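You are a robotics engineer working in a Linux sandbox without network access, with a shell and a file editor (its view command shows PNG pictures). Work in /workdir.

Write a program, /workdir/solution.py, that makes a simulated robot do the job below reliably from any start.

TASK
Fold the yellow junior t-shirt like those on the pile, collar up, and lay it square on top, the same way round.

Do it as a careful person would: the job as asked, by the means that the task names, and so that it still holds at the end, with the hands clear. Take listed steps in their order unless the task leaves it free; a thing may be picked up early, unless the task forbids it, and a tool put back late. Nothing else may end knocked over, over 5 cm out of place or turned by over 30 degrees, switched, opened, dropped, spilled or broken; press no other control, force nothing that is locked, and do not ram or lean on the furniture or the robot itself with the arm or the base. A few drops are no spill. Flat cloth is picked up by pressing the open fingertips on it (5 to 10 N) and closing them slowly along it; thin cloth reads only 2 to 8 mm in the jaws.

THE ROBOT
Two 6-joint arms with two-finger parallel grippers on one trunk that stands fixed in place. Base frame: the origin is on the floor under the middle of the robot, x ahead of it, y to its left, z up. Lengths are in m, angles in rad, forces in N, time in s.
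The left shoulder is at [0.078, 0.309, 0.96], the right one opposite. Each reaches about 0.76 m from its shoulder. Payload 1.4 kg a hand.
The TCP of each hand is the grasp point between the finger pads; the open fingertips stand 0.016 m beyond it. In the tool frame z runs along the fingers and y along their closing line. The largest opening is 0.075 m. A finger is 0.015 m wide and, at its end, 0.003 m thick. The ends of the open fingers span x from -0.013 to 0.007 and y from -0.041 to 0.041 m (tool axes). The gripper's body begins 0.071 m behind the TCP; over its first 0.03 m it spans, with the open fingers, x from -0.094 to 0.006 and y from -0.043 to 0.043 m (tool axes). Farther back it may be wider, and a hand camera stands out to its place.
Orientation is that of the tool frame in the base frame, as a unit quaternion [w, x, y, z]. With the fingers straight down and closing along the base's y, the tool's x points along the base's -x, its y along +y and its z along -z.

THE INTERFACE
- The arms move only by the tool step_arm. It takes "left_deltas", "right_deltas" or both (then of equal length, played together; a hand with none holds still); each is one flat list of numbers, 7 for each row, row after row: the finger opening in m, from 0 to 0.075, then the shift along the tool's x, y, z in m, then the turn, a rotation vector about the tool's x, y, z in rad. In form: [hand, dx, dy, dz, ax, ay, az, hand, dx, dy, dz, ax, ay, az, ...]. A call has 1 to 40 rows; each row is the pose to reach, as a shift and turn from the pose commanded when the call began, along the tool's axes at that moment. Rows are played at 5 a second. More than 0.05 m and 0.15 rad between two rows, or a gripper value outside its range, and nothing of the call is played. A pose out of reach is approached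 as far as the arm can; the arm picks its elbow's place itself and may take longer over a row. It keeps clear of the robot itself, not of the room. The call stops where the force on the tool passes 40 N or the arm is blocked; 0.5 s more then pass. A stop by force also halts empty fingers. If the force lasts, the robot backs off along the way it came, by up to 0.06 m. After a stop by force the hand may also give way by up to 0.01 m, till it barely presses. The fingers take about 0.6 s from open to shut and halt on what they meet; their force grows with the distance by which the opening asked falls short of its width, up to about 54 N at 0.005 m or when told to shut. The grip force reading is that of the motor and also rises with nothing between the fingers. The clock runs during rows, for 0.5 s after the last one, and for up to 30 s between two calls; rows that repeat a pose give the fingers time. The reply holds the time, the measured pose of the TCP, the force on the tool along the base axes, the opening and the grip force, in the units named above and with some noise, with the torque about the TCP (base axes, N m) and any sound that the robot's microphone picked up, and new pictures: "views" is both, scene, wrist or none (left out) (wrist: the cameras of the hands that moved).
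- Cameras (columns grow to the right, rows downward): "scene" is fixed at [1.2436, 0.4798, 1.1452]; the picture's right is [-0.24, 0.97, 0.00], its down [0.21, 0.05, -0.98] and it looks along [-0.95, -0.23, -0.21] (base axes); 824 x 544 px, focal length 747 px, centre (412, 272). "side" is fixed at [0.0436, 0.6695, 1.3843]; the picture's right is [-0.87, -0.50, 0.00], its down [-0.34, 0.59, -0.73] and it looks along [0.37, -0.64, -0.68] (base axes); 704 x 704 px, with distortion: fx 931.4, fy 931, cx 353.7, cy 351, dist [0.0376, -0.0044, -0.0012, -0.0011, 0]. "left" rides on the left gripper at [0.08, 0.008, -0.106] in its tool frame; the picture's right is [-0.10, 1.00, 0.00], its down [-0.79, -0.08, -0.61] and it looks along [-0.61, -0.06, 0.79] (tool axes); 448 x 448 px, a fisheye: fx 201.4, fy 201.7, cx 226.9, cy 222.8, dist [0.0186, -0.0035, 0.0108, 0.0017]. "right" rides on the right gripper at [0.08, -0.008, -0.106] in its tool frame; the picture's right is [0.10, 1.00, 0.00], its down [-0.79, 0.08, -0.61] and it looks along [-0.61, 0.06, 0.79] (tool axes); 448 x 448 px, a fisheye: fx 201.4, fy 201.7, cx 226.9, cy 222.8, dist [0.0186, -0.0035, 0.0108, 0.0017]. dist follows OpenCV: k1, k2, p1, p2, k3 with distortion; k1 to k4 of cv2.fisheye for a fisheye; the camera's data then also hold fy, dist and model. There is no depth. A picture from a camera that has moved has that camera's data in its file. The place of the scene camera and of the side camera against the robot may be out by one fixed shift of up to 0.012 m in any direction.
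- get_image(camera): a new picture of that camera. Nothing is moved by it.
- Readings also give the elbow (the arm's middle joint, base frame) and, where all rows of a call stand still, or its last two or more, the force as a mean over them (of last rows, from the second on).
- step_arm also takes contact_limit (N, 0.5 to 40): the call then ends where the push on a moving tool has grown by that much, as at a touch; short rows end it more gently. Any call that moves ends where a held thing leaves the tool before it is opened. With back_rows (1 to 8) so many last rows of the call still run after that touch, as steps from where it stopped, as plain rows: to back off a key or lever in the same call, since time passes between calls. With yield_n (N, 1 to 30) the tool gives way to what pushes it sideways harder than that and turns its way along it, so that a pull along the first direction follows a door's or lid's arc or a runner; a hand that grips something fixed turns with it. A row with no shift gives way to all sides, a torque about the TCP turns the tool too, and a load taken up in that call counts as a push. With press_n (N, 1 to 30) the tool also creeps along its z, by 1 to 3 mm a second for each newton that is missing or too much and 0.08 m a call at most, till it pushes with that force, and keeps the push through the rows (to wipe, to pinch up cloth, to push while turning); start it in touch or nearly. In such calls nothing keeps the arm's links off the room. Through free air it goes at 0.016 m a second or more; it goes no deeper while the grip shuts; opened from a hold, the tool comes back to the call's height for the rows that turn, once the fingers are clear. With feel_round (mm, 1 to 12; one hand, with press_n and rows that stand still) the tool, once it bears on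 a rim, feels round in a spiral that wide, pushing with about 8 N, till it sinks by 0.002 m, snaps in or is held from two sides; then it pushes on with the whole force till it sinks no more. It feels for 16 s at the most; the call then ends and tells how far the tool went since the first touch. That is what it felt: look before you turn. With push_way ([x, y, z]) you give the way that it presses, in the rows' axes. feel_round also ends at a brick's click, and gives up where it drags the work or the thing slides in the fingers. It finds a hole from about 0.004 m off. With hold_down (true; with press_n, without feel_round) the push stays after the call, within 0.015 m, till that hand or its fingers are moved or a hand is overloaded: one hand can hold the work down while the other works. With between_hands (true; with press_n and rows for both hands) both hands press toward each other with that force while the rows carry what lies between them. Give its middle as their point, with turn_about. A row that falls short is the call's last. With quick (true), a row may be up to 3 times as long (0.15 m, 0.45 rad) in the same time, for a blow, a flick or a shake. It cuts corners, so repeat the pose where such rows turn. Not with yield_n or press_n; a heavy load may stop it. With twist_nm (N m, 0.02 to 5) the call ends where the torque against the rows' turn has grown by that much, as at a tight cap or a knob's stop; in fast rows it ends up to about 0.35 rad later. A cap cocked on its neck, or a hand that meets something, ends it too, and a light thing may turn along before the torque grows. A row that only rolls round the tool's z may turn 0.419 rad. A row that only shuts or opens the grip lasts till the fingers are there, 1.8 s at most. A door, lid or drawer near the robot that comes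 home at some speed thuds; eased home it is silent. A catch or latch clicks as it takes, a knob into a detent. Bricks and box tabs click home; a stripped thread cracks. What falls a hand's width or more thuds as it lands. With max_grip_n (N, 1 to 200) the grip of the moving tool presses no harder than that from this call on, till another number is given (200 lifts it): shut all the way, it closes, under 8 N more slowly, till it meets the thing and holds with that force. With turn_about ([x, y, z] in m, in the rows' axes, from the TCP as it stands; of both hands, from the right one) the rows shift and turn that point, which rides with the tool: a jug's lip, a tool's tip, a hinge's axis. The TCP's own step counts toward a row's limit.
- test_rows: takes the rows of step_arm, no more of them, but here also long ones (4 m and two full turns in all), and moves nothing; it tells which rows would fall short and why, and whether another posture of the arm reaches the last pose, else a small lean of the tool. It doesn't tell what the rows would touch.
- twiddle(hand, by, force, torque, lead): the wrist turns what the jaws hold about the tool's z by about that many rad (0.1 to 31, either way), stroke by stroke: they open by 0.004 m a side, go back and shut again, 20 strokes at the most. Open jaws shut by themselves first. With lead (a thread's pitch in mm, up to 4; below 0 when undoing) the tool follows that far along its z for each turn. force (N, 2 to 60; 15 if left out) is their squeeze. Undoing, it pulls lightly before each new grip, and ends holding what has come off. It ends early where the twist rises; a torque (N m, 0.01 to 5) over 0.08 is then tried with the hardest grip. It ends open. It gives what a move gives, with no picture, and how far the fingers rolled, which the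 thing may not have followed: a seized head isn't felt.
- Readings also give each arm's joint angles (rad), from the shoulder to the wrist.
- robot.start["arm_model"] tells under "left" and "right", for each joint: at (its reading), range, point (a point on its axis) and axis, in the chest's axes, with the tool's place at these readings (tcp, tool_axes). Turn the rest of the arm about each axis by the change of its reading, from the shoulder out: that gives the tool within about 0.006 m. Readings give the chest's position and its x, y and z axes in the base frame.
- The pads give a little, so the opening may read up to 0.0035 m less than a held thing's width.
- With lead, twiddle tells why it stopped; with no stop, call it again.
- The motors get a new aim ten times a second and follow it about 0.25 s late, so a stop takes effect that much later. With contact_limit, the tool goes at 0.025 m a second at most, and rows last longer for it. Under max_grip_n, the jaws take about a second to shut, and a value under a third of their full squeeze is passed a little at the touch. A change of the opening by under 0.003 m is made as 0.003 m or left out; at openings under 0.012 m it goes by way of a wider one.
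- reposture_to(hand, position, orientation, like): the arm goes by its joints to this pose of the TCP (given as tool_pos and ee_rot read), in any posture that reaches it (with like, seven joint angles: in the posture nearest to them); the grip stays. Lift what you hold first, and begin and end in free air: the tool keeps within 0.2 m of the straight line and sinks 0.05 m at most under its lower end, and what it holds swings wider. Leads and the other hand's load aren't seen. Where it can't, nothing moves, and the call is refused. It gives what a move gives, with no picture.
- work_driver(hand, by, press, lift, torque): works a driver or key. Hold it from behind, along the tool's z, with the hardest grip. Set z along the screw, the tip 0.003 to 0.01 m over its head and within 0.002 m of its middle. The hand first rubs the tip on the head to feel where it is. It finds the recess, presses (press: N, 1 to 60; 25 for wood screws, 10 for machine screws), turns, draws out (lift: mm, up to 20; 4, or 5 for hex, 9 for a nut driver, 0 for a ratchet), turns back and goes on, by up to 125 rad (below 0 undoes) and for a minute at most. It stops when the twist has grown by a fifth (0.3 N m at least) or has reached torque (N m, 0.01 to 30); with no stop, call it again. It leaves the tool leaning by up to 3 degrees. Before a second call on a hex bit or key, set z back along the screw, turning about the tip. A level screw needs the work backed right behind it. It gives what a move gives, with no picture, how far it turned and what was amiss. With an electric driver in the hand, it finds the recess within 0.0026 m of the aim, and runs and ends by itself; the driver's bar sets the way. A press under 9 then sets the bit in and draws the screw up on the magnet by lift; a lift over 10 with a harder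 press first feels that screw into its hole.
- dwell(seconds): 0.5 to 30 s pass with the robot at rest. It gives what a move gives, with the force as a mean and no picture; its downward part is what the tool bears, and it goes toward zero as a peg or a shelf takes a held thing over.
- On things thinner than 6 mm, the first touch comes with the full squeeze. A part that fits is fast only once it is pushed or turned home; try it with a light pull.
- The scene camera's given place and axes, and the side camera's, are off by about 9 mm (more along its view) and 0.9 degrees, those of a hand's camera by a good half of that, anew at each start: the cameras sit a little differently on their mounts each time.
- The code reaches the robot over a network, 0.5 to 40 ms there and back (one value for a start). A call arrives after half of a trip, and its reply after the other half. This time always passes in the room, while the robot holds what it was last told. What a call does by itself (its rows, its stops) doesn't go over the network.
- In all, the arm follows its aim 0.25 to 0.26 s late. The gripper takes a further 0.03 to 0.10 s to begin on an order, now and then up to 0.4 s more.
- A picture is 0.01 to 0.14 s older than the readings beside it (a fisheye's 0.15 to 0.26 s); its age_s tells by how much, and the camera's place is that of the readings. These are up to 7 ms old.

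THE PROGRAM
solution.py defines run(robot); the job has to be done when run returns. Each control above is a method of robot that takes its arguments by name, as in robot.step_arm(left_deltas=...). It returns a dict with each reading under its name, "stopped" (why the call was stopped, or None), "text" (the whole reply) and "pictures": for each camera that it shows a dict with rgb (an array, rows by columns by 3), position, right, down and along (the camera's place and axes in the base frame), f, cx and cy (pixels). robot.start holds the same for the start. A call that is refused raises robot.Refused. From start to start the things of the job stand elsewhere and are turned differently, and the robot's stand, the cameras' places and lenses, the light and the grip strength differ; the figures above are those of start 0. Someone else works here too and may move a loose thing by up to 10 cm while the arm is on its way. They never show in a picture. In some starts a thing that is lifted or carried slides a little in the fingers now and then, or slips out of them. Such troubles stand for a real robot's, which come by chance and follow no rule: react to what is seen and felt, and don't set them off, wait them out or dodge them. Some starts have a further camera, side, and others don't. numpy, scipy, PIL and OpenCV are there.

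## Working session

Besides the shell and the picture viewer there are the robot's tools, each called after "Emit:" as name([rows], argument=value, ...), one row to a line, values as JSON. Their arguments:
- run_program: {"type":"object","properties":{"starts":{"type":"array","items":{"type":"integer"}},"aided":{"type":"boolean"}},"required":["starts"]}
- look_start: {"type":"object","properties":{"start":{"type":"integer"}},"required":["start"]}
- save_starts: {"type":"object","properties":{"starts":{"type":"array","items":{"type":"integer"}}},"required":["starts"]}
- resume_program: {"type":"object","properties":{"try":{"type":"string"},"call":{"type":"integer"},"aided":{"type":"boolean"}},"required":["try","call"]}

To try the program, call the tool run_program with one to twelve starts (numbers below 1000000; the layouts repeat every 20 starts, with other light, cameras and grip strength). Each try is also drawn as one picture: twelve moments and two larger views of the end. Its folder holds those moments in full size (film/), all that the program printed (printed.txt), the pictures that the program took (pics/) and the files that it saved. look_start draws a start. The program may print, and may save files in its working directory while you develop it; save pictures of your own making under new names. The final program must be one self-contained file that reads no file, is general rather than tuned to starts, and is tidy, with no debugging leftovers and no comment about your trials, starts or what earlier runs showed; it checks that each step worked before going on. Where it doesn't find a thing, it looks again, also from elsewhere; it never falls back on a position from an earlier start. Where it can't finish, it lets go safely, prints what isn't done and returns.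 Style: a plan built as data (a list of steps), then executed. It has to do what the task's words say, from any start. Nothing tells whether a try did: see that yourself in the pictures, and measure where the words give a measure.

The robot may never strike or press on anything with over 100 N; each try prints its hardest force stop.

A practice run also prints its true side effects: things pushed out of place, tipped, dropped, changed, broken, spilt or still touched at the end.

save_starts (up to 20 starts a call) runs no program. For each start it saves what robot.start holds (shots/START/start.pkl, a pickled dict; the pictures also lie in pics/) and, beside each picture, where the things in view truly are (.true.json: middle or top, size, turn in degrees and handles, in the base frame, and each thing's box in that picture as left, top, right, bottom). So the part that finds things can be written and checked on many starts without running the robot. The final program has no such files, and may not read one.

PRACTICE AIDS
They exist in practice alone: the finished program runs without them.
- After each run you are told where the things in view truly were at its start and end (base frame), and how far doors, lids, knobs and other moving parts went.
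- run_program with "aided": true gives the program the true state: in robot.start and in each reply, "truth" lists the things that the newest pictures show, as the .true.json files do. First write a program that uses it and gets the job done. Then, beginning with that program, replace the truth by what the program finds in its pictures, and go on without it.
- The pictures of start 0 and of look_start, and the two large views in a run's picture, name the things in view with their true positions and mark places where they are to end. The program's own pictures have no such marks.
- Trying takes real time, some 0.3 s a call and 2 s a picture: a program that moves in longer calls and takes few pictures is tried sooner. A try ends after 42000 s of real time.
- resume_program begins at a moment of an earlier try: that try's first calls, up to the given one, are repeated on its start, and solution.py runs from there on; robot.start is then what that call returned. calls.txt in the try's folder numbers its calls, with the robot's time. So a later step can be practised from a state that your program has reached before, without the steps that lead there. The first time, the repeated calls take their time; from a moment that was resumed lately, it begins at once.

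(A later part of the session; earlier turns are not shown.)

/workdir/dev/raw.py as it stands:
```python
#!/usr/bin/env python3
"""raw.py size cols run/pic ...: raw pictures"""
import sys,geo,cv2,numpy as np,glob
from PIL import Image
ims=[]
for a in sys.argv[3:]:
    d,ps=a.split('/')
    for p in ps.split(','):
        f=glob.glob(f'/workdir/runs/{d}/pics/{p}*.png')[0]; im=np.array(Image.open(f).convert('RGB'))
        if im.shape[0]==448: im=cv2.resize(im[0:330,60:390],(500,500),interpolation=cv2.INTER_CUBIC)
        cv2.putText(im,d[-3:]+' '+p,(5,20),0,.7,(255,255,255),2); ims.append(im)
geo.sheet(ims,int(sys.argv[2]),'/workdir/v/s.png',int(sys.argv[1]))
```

```bash
cd /workdir; cat solution.py | sed -n 1,700p
```

```text
"""Fold the loose t-shirt like those on the pile and lay it square on top."""
import re
from collections import namedtuple
from contextlib import suppress

import cv2
import numpy as np
from numpy import radians as rad
from scipy import ndimage
from scipy.optimize import least_squares, minimize
from scipy.spatial import ConvexHull
from scipy.spatial.transform import Rotation

HANDS = ("left", "right")
TABLE = 0.738  # height of the table top
TRAVEL = 0.90  # fingertips at this height clear all that lies on the table
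PILE_TOP = 0.802
HALF = np.array([0.1145, 0.0945])  # half the pile's length and width
FOLD_LINE = 0.098  # from the shirt's middle to where its side is folded under
PRINT_LEVEL = 0.793  # height of the print on the pile
# The middles of the print's flag and green from the middle of a folded shirt: toward the collar, to the left.
FLAG, GREEN = np.array([0.003, -0.007, 0.0]), np.array([-0.056, 0.0015, 0.0])
UP = np.array([0.0, 0.0, 1.0])

Pose = namedtuple("Pose", "tip frame")
Place = namedtuple("Place", "middle heading")  # on the table; a shirt's heading points to its collar


class Setback(Exception):
    """A step did not work and has to be done again."""


class Crumpled(Setback):
    """The shirt has to be opened out anew."""


def other(hand):
    return HANDS[hand == "left"]


def unit(angle):
    return np.stack([np.cos(angle), np.sin(angle), np.zeros_like(angle, float)], -1)


def at(point, z):
    return np.array([point[0], point[1], z])


def bearing(vector):
    return np.arctan2(vector[..., 1], vector[..., 0])


def wrap(angle):
    return (angle + np.pi) % (2 * np.pi) - np.pi


def length(vector):
    return np.linalg.norm(vector, axis=-1)


def combinations(*values):
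    """Every combination of the values, as one flat array for each."""
    return [grid.ravel() for grid in np.meshgrid(*values, indexing="ij")]


def select(record, index):
    return type(record)(*(field[index] for field in record))


def turn(axis, angle):
    """Rotation matrices about the base axis 0, 1 or 2."""
    angle = np.asarray(angle, float)
    i, j = (axis + 1) % 3, (axis + 2) % 3
    matrix = np.zeros(angle.shape + (3, 3))
    matrix[..., axis, axis] = 1
    matrix[..., i, i] = matrix[..., j, j] = np.cos(angle)
    matrix[..., j, i] = np.sin(angle)
    matrix[..., i, j] = -np.sin(angle)
    return matrix


def spin(vector):
    """Rotation matrices from rotation vectors."""
    vector = np.asarray(vector, float)
    return Rotation.from_rotvec(vector.reshape(-1, 3)).as_matrix().reshape(vector.shape + (3,))


def rotvec(first, second):
    """The turn from one frame to another, in the axes of the first."""
    return Rotation.from_matrix(np.swapaxes(first, -1, -2) @ second).as_rotvec()


def downward(yaw, tilt=0.0, toward=None):
    """Fingers down, the camera looking along yaw; then the tips swung by tilt toward a heading."""
    toward = yaw if toward is None else toward
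    return turn(2, toward) @ turn(1, -tilt) @ turn(2, yaw - toward) @ np.diag([-1.0, 1.0, -1.0])


def abreast(middle, ahead, width, lean=0.0, tilt=0.0):
    """Both hands side by side, cameras outward, the tips leaning together and tilted ahead."""
    swing = spin(-tilt * unit(ahead + np.pi / 2))
    return {hand: Pose(middle + side * width / 2 * unit(ahead + np.pi / 2),
                       swing @ downward(ahead - side * np.pi / 2, lean))
            for hand, side, lean in zip(HANDS, (1, -1), np.broadcast_to(lean, 2))}


# ---------------------------------------------------------------- the arms

class Arm:
    """Kinematics of one arm. Joints: heading, shoulder, elbow, wrist pitch, wrist yaw, roll."""

    UPPER, FORE, BEND, WRIST, SHOULDER = 0.264, 0.2522, 0.24, 0.0739, 0.02
    TIP = np.array([-0.003, 0.0, 0.016])  # fingertip from the TCP, tool axes
    HAND = np.array([0.0437, 0.0, 0.1665]) + TIP  # fingertip from the wrist
    LOW = np.array([-2.5, -1.5, 0.0, -1.536, -1.536, -2.059])
    HIGH = np.array([2.5, 2.059, 3.054, 1.536, 1.536, 2.059])
    STIFFNESS = np.array([46.0, 70.0, 65.0, 20.0, 10.0, 4.0])
    # How far friction keeps each joint behind its aim, at least and for the weight it bears; how far it sags.
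    FRICTION, FRICTION_BY_WEIGHT, SAG = np.array([[4.8, 2, 9, 8.5, 8, 8], [0, 9.5, 0, 0, 0, 0], [0, 2, 2, 1, 0, 0]]) / 1000
    # Outermost points of the hand from the fingertip: camera, rail ends, motor.
    CORNERS = np.array([[0.086, 0, -0.138], [-0.037, 0.065, -0.116], [-0.037, -0.065, -0.116],
                        [-0.087, 0, -0.116]])
    # The arm as balls: link, centre in the link's axes, radius.
    BALLS = np.array([
        (0, 0, 0, .12, .04), (0, 0, 0, .2, .046), (0, 0, 0, .273, .062),
        (1, -.035, 0, .06, .062), (1, -.032, 0, .121, .04), (1, 0, 0, .186, .036),
        (2, 0, 0, .013, .048), (2, 0, 0, .083, .036), (2, -.069, 0, .076, .034),
        (3, -.047, 0, -.14, .034), (3, -.05, .03, -.095, .028), (3, -.05, -.03, -.095, .028),
        (3, -.085, 0, -.095, .02), (3, .085, 0, -.13, .018), (3, -.02, 0, -.05, .022),
        (3, 0, 0, -.01, .01)])
    # Errors found by calibration: joint zeros, sag under weight, camera turn, camera shift, base shift.
    USUAL = np.r_[np.zeros(6), rad([0, 0.25, -1.3, 0.6, 0.5, 0]), np.zeros(9)]
    SPREAD = np.r_[[0.04] * 6, rad([0.01, 0.1, 0.4, 0.3, 0.5, 0.3]), [0.007] * 3, [0.004] * 3, [0.01] * 3]

    def __init__(self, hand):
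        self.nominal_base = np.array([0.06, 0.3 if hand == "left" else -0.3, 0.96])
        self.errors = self.USUAL.copy()
        self.parked = self.solve(self.base * [1, 1.4, 1] + [0.3, 0, 0], downward(0))[0]

    @property
    def base(self):
        return self.nominal_base + self.errors[18:]

    def links(self, q):
        """Origin and frame of upper arm, forearm, wrist and hand (the last at the fingertip)."""
        heading = turn(2, q[..., 0])
        upper = heading @ turn(1, q[..., 1])
        fore = upper @ turn(1, q[..., 2] - self.BEND)
        wrist = upper @ turn(1, q[..., 2] + q[..., 3])
        tool = wrist @ turn(0, -q[..., 4]) @ turn(2, q[..., 5])
        shoulder = self.base + self.SHOULDER * heading[..., 0]
        elbow = shoulder + self.UPPER * upper[..., 2]
        hinge = elbow + self.FORE * fore[..., 2]
        tip = hinge + self.WRIST * wrist[..., 2] + tool @ self.HAND
        return [Pose(shoulder, upper), Pose(elbow, fore), Pose(hinge, wrist), Pose(tip, tool)]

    def pose(self, q):
        return self.links(q)[3]

    def solve(self, tip, frame):
        """Joints for a pose, and the arm's length that is left to spare."""
        wrist = tip - frame @ self.HAND - self.base
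        heading = np.arctan2(wrist[..., 1], wrist[..., 0])
        local = turn(2, -heading) @ frame
        pitch = np.arctan2(local[..., 0, 2], local[..., 2, 2]) % (2 * np.pi)
        local = turn(1, -pitch) @ local
        yaw = np.arcsin(np.clip(local[..., 1, 2], -1, 1))
        roll = np.arctan2(-local[..., 0, 1], local[..., 0, 0])
        out = np.hypot(wrist[..., 0], wrist[..., 1]) - self.SHOULDER - self.WRIST * np.sin(pitch)
        up = wrist[..., 2] - self.WRIST * np.cos(pitch)
        span = np.hypot(out, up)
        bend = np.arccos(np.clip((span ** 2 - self.UPPER ** 2 - self.FORE ** 2)
                                 / (2 * self.UPPER * self.FORE), -1, 1))
        shoulder = np.arctan2(out, up) - np.arctan2(self.FORE * np.sin(bend),
                                                    self.UPPER + self.FORE * np.cos(bend))
        elbow = bend + self.BEND
        q = np.stack([heading, shoulder, elbow, pitch - shoulder - elbow, yaw, roll], -1)
        return q, self.UPPER + self.FORE - span

    def freedom(self, q, spare, tip, frame):
        """How far a posture is from joint limits, full stretch and the robot's own beam."""
        read = q - self.errors[:6]
        limits = (np.minimum(read - self.LOW, self.HIGH - read) * [1, 1, 1, 1, 1, 2]).min(-1)
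        points = tip[..., None, :] + np.vstack([self.CORNERS, np.zeros(3)]) @ np.swapaxes(frame, -1, -2)
        beam = np.maximum(points[..., 0] - 0.185, abs(points[..., 1]) - 0.53).min(-1)
        wrist = (tip - frame @ self.HAND - [0.205, np.inf, 0.89]).max(-1)
        return np.minimum(limits, 8 * np.minimum(spare, np.minimum(beam, wrist)))

    def postures(self, tip, frame):
        """Joints, frames and freedom for poses, the roll being given up where it runs out."""
        roll = self.solve(tip, frame)[0][..., 5] - self.errors[5]
        frame = frame @ turn(2, np.clip(roll, -2, 2) - roll)
        q, spare = self.solve(tip, frame)
        return q, frame, self.freedom(q, spare, np.broadcast_to(tip, q.shape[:-1] + (3,)), frame)

    def balls(self, q):
        """The balls' centres where the robot itself takes them to be."""
        links = self.links(q - self.errors[:6])
        return np.stack([links[int(b[0])].tip + links[int(b[0])].frame @ b[1:4] for b in self.BALLS], -2) - self.errors[18:]

    def axes(self, q):
        """A point on each joint's axis, and its direction."""
        upper, fore, wrist, hand = self.links(q)
        centre = wrist.tip + self.WRIST * wrist.frame[..., 2]
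        across = upper.frame[..., 1]
        return (np.stack([self.base + 0 * centre, upper.tip, fore.tip, wrist.tip, centre, centre], -2),
                np.stack([UP + 0 * centre, across, across, across, -wrist.frame[..., 0],
                          hand.frame[..., 2]], -2))

    def torques(self, q, point, force):
        points, directions = self.axes(q)
        return (np.cross(point[..., None, :] - points, force) * directions).sum(-1)

    def weight(self, q):
        """The torque of the arm's weight in each joint, as a share of its usual size."""
        points = self.axes(q)[0]
        hand = points[..., 4, :] + self.pose(q).frame @ [0.005, 0, 0.05]
        masses = [(points[..., 1:3, :].mean(-2), 1.4, 2), (points[..., 2:4, :].mean(-2), 1.0, 3),
                  (points[..., 4, :], 0.8, 4), (hand, 0.7, 6)]
        total = sum(self.torques(q, centre, -9.8 * mass * UP) * (np.arange(6) < borne_by)
                    for centre, mass, borne_by in masses)
        return total / [1, 8, 5, 1, 0.5, 0.5]

    def misreading(self, q):
        """True joint angles less those that the motors read."""
        return self.errors[:6] + self.errors[6:12] * self.weight(q)

    def as_read(self, q):
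        return q - self.misreading(q - self.misreading(q))

    def pressing(self, q, force):
        """The aim under which the soft arm stays at q and pushes with that force."""
        return q + self.torques(q, self.pose(q).tip, force[..., None, :]) / self.STIFFNESS

    def trailing(self, path):
        """By how much the joints stay short of their aim along a path, from its second posture on."""
        senses = np.tanh(np.diff(path, axis=0) / (0.3 * length(np.diff(self.pose(path).tip, axis=0))[:, None] + 1e-6))
        return np.vstack([np.zeros(6), (self.FRICTION + self.FRICTION_BY_WEIGHT * self.weight(path[1:])) * senses - self.SAG])


def gap(left, right):
    """Clearance between two arms given as balls."""
    radii = Arm.BALLS[:, 4]
    distance = np.linalg.norm(left[..., :, None, :] - right[..., None, :, :], axis=-1)
    return (distance - radii[:, None] - radii).min((-1, -2))


class Motion:
    """Moves the arms. Poses are true ones; what the motors are told is corrected for their errors."""

    LEANS = rad(np.array([(out, side) for out in np.arange(-40, 105, 4) for side in np.arange(-32, 33, 8)]))
    GAP = 0.028  # kept between the arms
    CLEAR = 0.003  # kept between a pushing fingertip and the table
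    ASTRAY = 0.07  # a free hand that ends farther than this from its aim has not followed it

    def __init__(self, robot):
        self.robot = robot
        self.reply = robot.start
        self.arms = {hand: Arm(hand) for hand in HANDS}
        self.aim = {hand: self.reading(hand) for hand in HANDS}
        self.jaws = {hand: min(0.075, self.opening(hand)) for hand in HANDS}

    def reading(self, hand):
        w, x, y, z = self.reply[hand + "_ee_rot"]
        frame = Rotation.from_quat([x, y, z, w]).as_matrix()
        arm = self.arms[hand]
        return arm.solve(self.reply[hand + "_tool_pos"] + frame @ Arm.TIP + arm.errors[18:], frame)[0]

    def opening(self, hand):
        return self.reply[hand + "_opening"]

    def aimed(self, hand):
        return self.aim[hand] + self.arms[hand].misreading(self.aim[hand])

    def reached(self, hand):
        q = self.reading(hand)
        return q + self.arms[hand].misreading(q)

    def pose(self, hand):
        return self.arms[hand].pose(self.aimed(hand))

    def tip(self, hand):
        return self.arms[hand].pose(self.reached(hand)).tip

    def lag(self, hand):
        return self.tip(hand) - self.pose(hand).tip

    def height(self, hand):
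        return self.tip(hand)[2]

    def play(self, rows, jaws=None, views="none", tries=3, **options):
        """Send rows of joint angles; jaws is one opening, or one for each row."""
        count = len(next(iter(rows.values())))
        deltas, ends = {}, {}
        for hand, q in rows.items():
            arm = self.arms[hand]
            aims = np.clip(arm.as_read(np.asarray(q)[:40]), Arm.LOW + 0.01, Arm.HIGH - 0.01)
            openings = np.broadcast_to(self.jaws[hand] if jaws is None else jaws, count)[:40]
            start, poses = arm.pose(self.aim[hand]), arm.pose(aims)
            shift = (poses.tip - start.tip - (poses.frame - start.frame) @ Arm.TIP) @ start.frame
            deltas[hand + "_deltas"] = np.column_stack([openings, shift, rotvec(start.frame, poses.frame)]).ravel().tolist()
            ends[hand] = aims[-1], float(openings[-1])
        self.reply = self.robot.step_arm(views=views if count <= 40 else "none", **deltas, **options)
        stopped, short = self.reply["stopped"], re.search(r"out of reach.*?row (\d+)", self.reply["text"])
        for hand, (aim, opening) in ends.items():
            self.aim[hand], self.jaws[hand] = aim, opening
        if stopped or short:
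            for hand in rows:
                self.aim_anew(hand)
            if stopped or not (short and tries):
                raise Setback(f"a move ended early ({stopped or 'the hand fell short'})")
        if short or count > 40:
            first, lead = (min(int(short[1]), count - 1), 3) if short else (40, 1)
            rest = {hand: [*np.linspace(self.aimed(hand), q[first], lead + 1)[1:], *q[first + 1:]] for hand, q in rows.items()}
            if np.ndim(jaws):
                jaws = [jaws[first]] * lead + list(jaws[first + 1:])
            self.play(rest, jaws, views, tries - bool(short), **options)

    def aim_anew(self, hand):
        """Take up the aim from where the hand is, and tell the robot so."""
        self.aim[hand] = self.reading(hand)
        position, orientation, like = (np.asarray(self.reply[f"{hand}_{name}"]).tolist()
                                       for name in ("tool_pos", "ee_rot", "joint angles"))
        with suppress(self.robot.Refused):
            self.reply = self.robot.reposture_to(hand=hand, position=position, orientation=orientation, like=like)
< truncated lines 326-431 >
...arder till they move."""
        self.jaws[hand] = jaws
        self.hover({hand: spot})
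        self.touch({hand: spot})
        arm, start, gone, pull = self.arms[hand], self.tip(hand), -0.01, 0.0
        while gone < distance - 0.008 and pull < 17:
            aim = arm.pressing(arm.solve(start + (gone + 0.01) * way, spot.frame)[0], pull * way - force * UP)
            self.follow({hand: np.array([self.aimed(hand), aim])}, 0.08)
            before, gone = gone, (self.tip(hand) - start) @ way
            pull += gone - before < 0.006
        self.ease([hand])
        self.rise([hand])

    def ease(self, hands, **options):
        """Stop pressing, and stay where the fingertips are."""
        self.follow({hand: np.array([self.aimed(hand), self.reached(hand)]) for hand in hands}, 0.1, **options)

    def shift(self, shifts, speed=0.15, **options):
        """Move hands by a vector each, without turning them."""
        poses = {hand: self.pose(hand) for hand in shifts}
        self.carry([{hand: Pose(tip + shifts[hand], frame) for hand, (tip, frame) in poses.items()}],
                   speed, **options)

    def glide(self, joints, **options):
        """Go through free air by the joints, on a route that keeps the arms apart and off the work."""
        start = {hand: self.aimed(hand) for hand in HANDS}
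        goal = {**start, **joints}
        parked = {hand: arm.parked for hand, arm in self.arms.items()}
        detours = [[], [{**start, "left": goal["left"]}], [{**start, "right": goal["right"]}],
                   [{**start, "left": parked["left"]}, {**goal, "left": parked["left"]}],
                   [{**start, "right": parked["right"]}, {**goal, "right": parked["right"]}], [parked]]
        routes = []
        for detour in detours:
            stops = [start, *detour, goal]
            paths = {hand: np.vstack([np.linspace(a[hand], b[hand], 30) for a, b in zip(stops, stops[1:])])
                     for hand in HANDS}
            routes.append((self.hazard(paths), len(routes), paths))
            if routes[-1][0] < 0.002:
                break
        paths = min(routes)[2]
        self.follow({hand: q for hand, q in paths.items() if hand in joints or np.ptp(q, axis=0).any()},
                    0.22, **options)
        for hand in joints:
            if length(self.lag(hand)) > self.ASTRAY:
                self.aim_anew(hand)
                raise Setback("a hand did not follow its aim")

    def hazard(self, paths):
        """By how much a route comes too near the other arm, the robot's beam or the work."""
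        def worse(values, enough):
            return max(0, min(enough, values[0], values[-1]) - values.min())

        total = worse(gap(*(self.arms[hand].balls(paths[hand]) for hand in HANDS)), self.GAP)
        for hand, q in paths.items():
            tip, frame = self.arms[hand].pose(q)
            total += worse(tip[:, 2], TRAVEL - 0.03) + worse(self.arms[hand].freedom(q, 1, tip, frame), 0.05)
        return total

    def hover(self, spots):
        """Go to above these poses; a hand with none goes out of the way."""
        options = self.parking()
        for hand, (tip, frame) in spots.items():
            options[hand] = self.options(hand, Pose(at(tip, max(TRAVEL - 0.01, tip[2] + 0.05)), frame), 0)
        self.glide(self.pick(options)[0])

    def rise(self, hands):
        self.shift({hand: max(0.02, TRAVEL - self.pose(hand).tip[2]) * UP for hand in hands}, 0.12)

    def touch(self, spots):
        """Lower the fingertips till they meet what lies at these poses; gives how they trailed in the air."""
        self.carry([{hand: Pose(tip + 0.03 * UP, frame) for hand, (tip, frame) in spots.items()}], 0.12, hold=1)
        lags = {hand: self.lag(hand) for hand in spots}
        free = dict(spots)
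        for height in np.arange(0.002, -0.035, -0.008):
            self.follow({hand: np.array([self.aimed(hand), self.arms[hand].solve(tip - lags[hand] + height * UP, frame)[0]])
                         for hand, (tip, frame) in free.items()}, 0.06)
            free = {hand: spot for hand, spot in free.items() if (self.lag(hand) - lags[hand])[2] < 0.004}
            if not free:
                return lags
        raise Setback("the fingertips met nothing")

    def levelled(self, spots, pile):
        """Poses near these, clear of the pile, in which both fingertips of each hand are on one level, and their cost."""
        options, twists = self.parking(), rad([0, -20, 20, -40, 40])
        for hand, (tip, frame) in spots.items():
            q, costs = zip(*(self.options(hand, Pose(tip, turn(2, twist) @ frame), 12) for twist in twists))
            q, costs = np.concatenate(q), (costs + 1.5 * twists[:, None] ** 2).ravel()
            frames = self.arms[hand].pose(q).frame
            overhang = frames[..., 2] @ frame[:, 0]  # the fingers' wide backs would catch cloth
            corners = tip + Arm.CORNERS @ frames.transpose(0, 2, 1)
            bump = np.minimum(pile.depth(corners) + 0.04, PILE_TOP + 0.035 - corners[..., 2]).max(1)
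            options[hand] = q, costs + 5 * np.maximum(0, overhang - 0.35) + 150 * np.maximum(0, bump)
        joints, cost = self.pick(options)
        return {hand: self.arms[hand].pose(joints[hand]) for hand in spots}, cost

    def pinch(self, spots, jaws, force=9.0):
        """Press the open fingertips on the cloth at these poses and close them along it."""
        self.jaws.update(dict.fromkeys(spots, jaws))
        self.hover(spots)
        lags = self.touch(spots)
        rows = {}
        for hand, (tip, frame) in spots.items():
            arm = self.arms[hand]
            tip = at(tip, min(self.height(hand), tip[2] + 0.008)) - lags[hand] * [1, 1, 0.5]
            aim = arm.pressing(arm.solve(tip, frame)[0], -force * UP)
            rows[hand] = [(self.aimed(hand) + aim) / 2] + [aim - [0, 0.0004 * row, 0, 0, 0, 0] for row in range(9)]
        self.play(rows, [jaws] * 4 + [0] * 6, max_grip_n=40)

    def pat(self, point, pile):
        """Press lightly on a point on the pile, with the hand that reaches it best."""
        spots, _ = min((self.levelled({hand: Pose(point, downward(bearing(point - arm.base)))}, pile)
                        for hand, arm in self.arms.items()), key=lambda choice: choice[1])
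        self.jaws.update(dict.fromkeys(spots, 0.03))
        self.hover(spots)
        self.carry([spots], 0.06, hold=5)
        self.rise(spots)

    def tension(self):
        """By how much the cloth between the hands holds them back."""
        across = self.pose("left").tip - self.pose("right").tip
        return (self.lag("right") - self.lag("left")) @ across / length(across)

    def let_go(self, hands, jaws=0.03):
        """Open the fingers, draw them back out of the cloth and rise."""
        self.play({hand: [self.aimed(hand)] * 3 for hand in hands}, jaws)
        self.shift({hand: -0.05 * self.pose(hand).frame[:, 2] for hand in hands}, 0.1)
        self.rise(hands)


# ---------------------------------------------------------------- the hand cameras

class Lens:
    """A hand camera: its fisheye and where it rides on the hand."""

    JAWS = 0.015  # pictures are taken at this opening
    # The outline of the own gripper in the picture.
    GRIPPER = np.array([[200, 187], [250, 187], [264, 214], [305, 258], [318, 295], [345, 315], [347, 358],
                        [305, 380], [310, 448], [150, 448], [155, 382], [116, 358], [114, 318], [140, 292],
                        [150, 258], [188, 215]])

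    def __init__(self, picture, hand):
        self.centre, self.focal = np.array([picture["cx"], picture["cy"]]), np.array([picture["f"], picture["fy"]])
        self.distortion = [*picture["dist"][::-1], 1]
        axes = Rotation.from_matrix(np.column_stack([picture[k] for k in ("right", "down", "along")])).as_matrix()
        self.mount = Pose((picture["position"] - hand.tip) @ hand.frame, hand.frame.T @ axes)
        self.sight = self.rays(np.indices(picture["rgb"].shape[:2])[::-1].transpose(1, 2, 0))
        self.clear = cv2.fillPoly((self.sight[..., 2] > np.cos(1.09)).astype(np.uint8), [self.GRIPPER], 0)

    def bend(self, angle):
        return angle * np.polyval(self.distortion, angle ** 2)

    def rays(self, pixels):
        """Unit rays in the camera's axes."""
        flat = (pixels - self.centre) / self.focal
        seen = length(flat)[..., None] + 1e-12
        angles = np.linspace(0, 1.4, 400)
        angle = np.interp(seen, self.bend(angles), angles)
        return np.concatenate([np.sin(angle) * flat / seen, np.cos(angle)], -1)

    def pixels(self, rays):
        radius = length(rays[..., :2])[..., None] + 1e-12
        angle = np.minimum(np.arctan2(radius, rays[..., 2:]), 1.6)
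        return self.bend(angle) * rays[..., :2] / radius * self.focal + self.centre

    def vantages(self, arm, points, over):
        """Postures for a look at the points from above a spot, with the cost of each."""
        shifts = np.arange(-0.15, 0.16, 0.05)
        yaw, tilt, x, y, z = combinations(rad(np.arange(-90, 91, 30)), rad(np.arange(-15, 61, 15)),
                                          shifts, shifts, [1.04, 1.09, 1.14])
        heading = bearing(over - arm.base)
        places = at(over, 0) + np.column_stack([x, y, z])
        frames = downward(heading + yaw, tilt, heading)
        tips = places - frames @ self.mount.tip
        q, _, freedom = arm.postures(tips, frames)
        pixels = self.pixels((points - places[:, None]) @ frames @ self.mount.frame)
        depth = cv2.distanceTransform(np.pad(self.clear, 1), cv2.DIST_L2, 3)[1:-1, 1:-1]
        shown = np.minimum(1, cv2.remap(depth, pixels.astype(np.float32), None, cv2.INTER_LINEAR) / 20).mean(1)
        fault = 40 * np.maximum(0, 0.15 - freedom) + 100 * np.maximum(0, TRAVEL - tips[:, 2])
        return q, 3 * (1 - shown) + 12 * (x ** 2 + y ** 2) + z - 1 + 0.02 * yaw ** 2 + fault


class View:
    """A picture from a hand camera, with the camera's true place."""

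    def __init__(self, hand, lens, rgb, readings, arms):
        self.hand, self.lens, self.rgb, self.q = hand, lens, rgb, readings[hand]
        self.weight = arms[hand].weight(self.q)
        tip, frame = arms[hand].pose(self.q)
        self.position, self.axes = tip + frame @ lens.mount.tip, frame @ lens.mount.frame
        self.clear = self.unobstructed(readings, arms)
        self.yellow, self.red, self.green = self.colours()

    def pixels(self, points):
        return self.lens.pixels((points - self.position) @ self.axes)

    def sample(self, image, points):
        """The image's values where the points (a grid of them) appear."""
        return cv2.remap(image.astype(np.float32), self.pixels(points).astype(np.float32), None, cv2.INTER_LINEAR)

    def ground(self, pixels, z):
        """The points at height z that the pixels show."""
        rays = self.lens.rays(np.asarray(pixels, float)) @ self.axes.T
        return self.position + rays * (z - self.position[2]) / np.minimum(rays[..., 2:], -1e-3)

    def unobstructed(self, readings, arms):
        """The pixels that show neither the lens's rim nor the robot's arms."""
        clear = self.lens.clear > 0
        arm, q = arms[other(self.hand)], readings[other(self.hand)]
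        for centre, radius in zip(arm.balls(q + arm.errors[:6]), Arm.BALLS[:, 4] + 0.025):
            local = (centre - self.position) @ self.axes
            distance = np.linalg.norm(local)
            clear &= self.lens.sight @ local < np.sqrt(max(distance ** 2 - radius ** 2, 0))
        return clear

    def colours(self):
        """Masks of the shirts and of the red and the green of their print, with the colour cast taken out."""
        rgb = cv2.GaussianBlur(self.rgb, (0, 0), 0.7).astype(np.float32) + 4
        below = self.clear & (self.lens.sight @ self.axes[2] < -0.4)
        pale = below & (rgb.min(-1) > 0.7 * rgb.max(-1))
        grey = np.median(rgb[pale], axis=0) if pale.sum() > 500 else np.full(3, 128.0)
        red, green, blue = np.moveaxis(rgb / grey, -1, 0)
        strongest = np.maximum(red, green)
        limit = np.where(rgb.max(-1) > 250, 0.85, 0.62)
        yellow = self.clear & (strongest > 0.16) & ((blue < limit * strongest) | (red < 0.88 * green))
        holes, _ = ndimage.label(ndimage.binary_fill_holes(yellow) & ~yellow)
        yellow |= (np.bincount(holes.ravel()) < 200)[holes]
        inner = ndimage.binary_erosion(yellow)
        tone = np.log(red / green)
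        tone -= np.median(tone[inner & below]) if (inner & below).sum() > 500 else 0.18
        return yellow, inner & (tone > 0.27), inner & (tone < -0.19)

    def landmarks(self):
        """Rays and descriptors of landmarks, and whether each belongs to the room rather than a shirt."""
        grey = cv2.createCLAHE(2, (4, 4)).apply(cv2.cvtColor(self.rgb, cv2.COLOR_RGB2GRAY))
        points, looks = cv2.SIFT_create(700, contrastThreshold=0.02).detectAndCompute(grey, self.clear.astype(np.uint8))
        pixels = np.array([point.pt for point in points]).reshape(-1, 2) - 0.25
        looks = np.sqrt(looks / looks.sum(1, keepdims=True)) if points else np.zeros((0, 128))
        near_cloth = ndimage.binary_dilation(self.yellow, iterations=8)
        return self.lens.rays(pixels), looks, ~near_cloth[tuple(pixels.astype(int).T[::-1])]


def shared_landmarks(first, second, landmarks):
    """Pairs of rays under which two views see the same landmarks."""
    (rays, looks, _), (other_rays, other_looks, _) = landmarks[first], landmarks[second]
    if min(len(rays), len(other_rays)) < 6:
        return np.zeros((0, 2, 3))
    likeness = looks @ other_looks.T
    index, partner = np.arange(len(likeness)), likeness.argmax(1)
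    mutual = likeness.argmax(0)[partner] == index
    best = likeness[index, partner]
    likeness[index, partner] = 0
    pairs = np.stack([rays, other_rays[partner]], 1)
    baseline = second.position - first.position
    miss = (np.cross(baseline, pairs[:, 0] @ first.axes.T) * (pairs[:, 1] @ second.axes.T)).sum(1)
    good = mutual & (1 - best < 0.55 * (1 - likeness.max(1))) & (abs(miss) < 0.16 * length(baseline))
    return pairs[good][:50] if good.sum() >= 6 and length(baseline) > 0.04 else pairs[:0]


def fingertip_ray(views):
    """The ray to the point between the fingertips, which stay dark in all pictures of one camera."""
    left, top = 186, 170
    lit = np.percentile([view.rgb[top:top + 62, left:left + 80].max(-1) for view in views], 80, axis=0)
    lit = cv2.resize(lit, None, fx=4, fy=4, interpolation=cv2.INTER_CUBIC)
    labels, count = ndimage.label(lit < (np.percentile(lit[-50:], 20) + np.percentile(lit[:100], 25)) / 2)
    if count < 2:
        return None
    ends = []
    for label in np.argsort(np.bincount(labels.ravel())[1:])[-2:] + 1:
        rows, columns = np.nonzero(labels == label)
        ends.append([columns[rows < rows.min() + 16].mean(), rows.min()])
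```

```bash
cd /workdir/dev; rm -f ../v/s.png; python3 raw.py 500 4 125_start350/196_left,196_right,212_left,212_right 125_start340/558_left,558_right,572_left,572_right 125_start346/275_left,275_right,291_left,291_right
```

```text
(no output)
```

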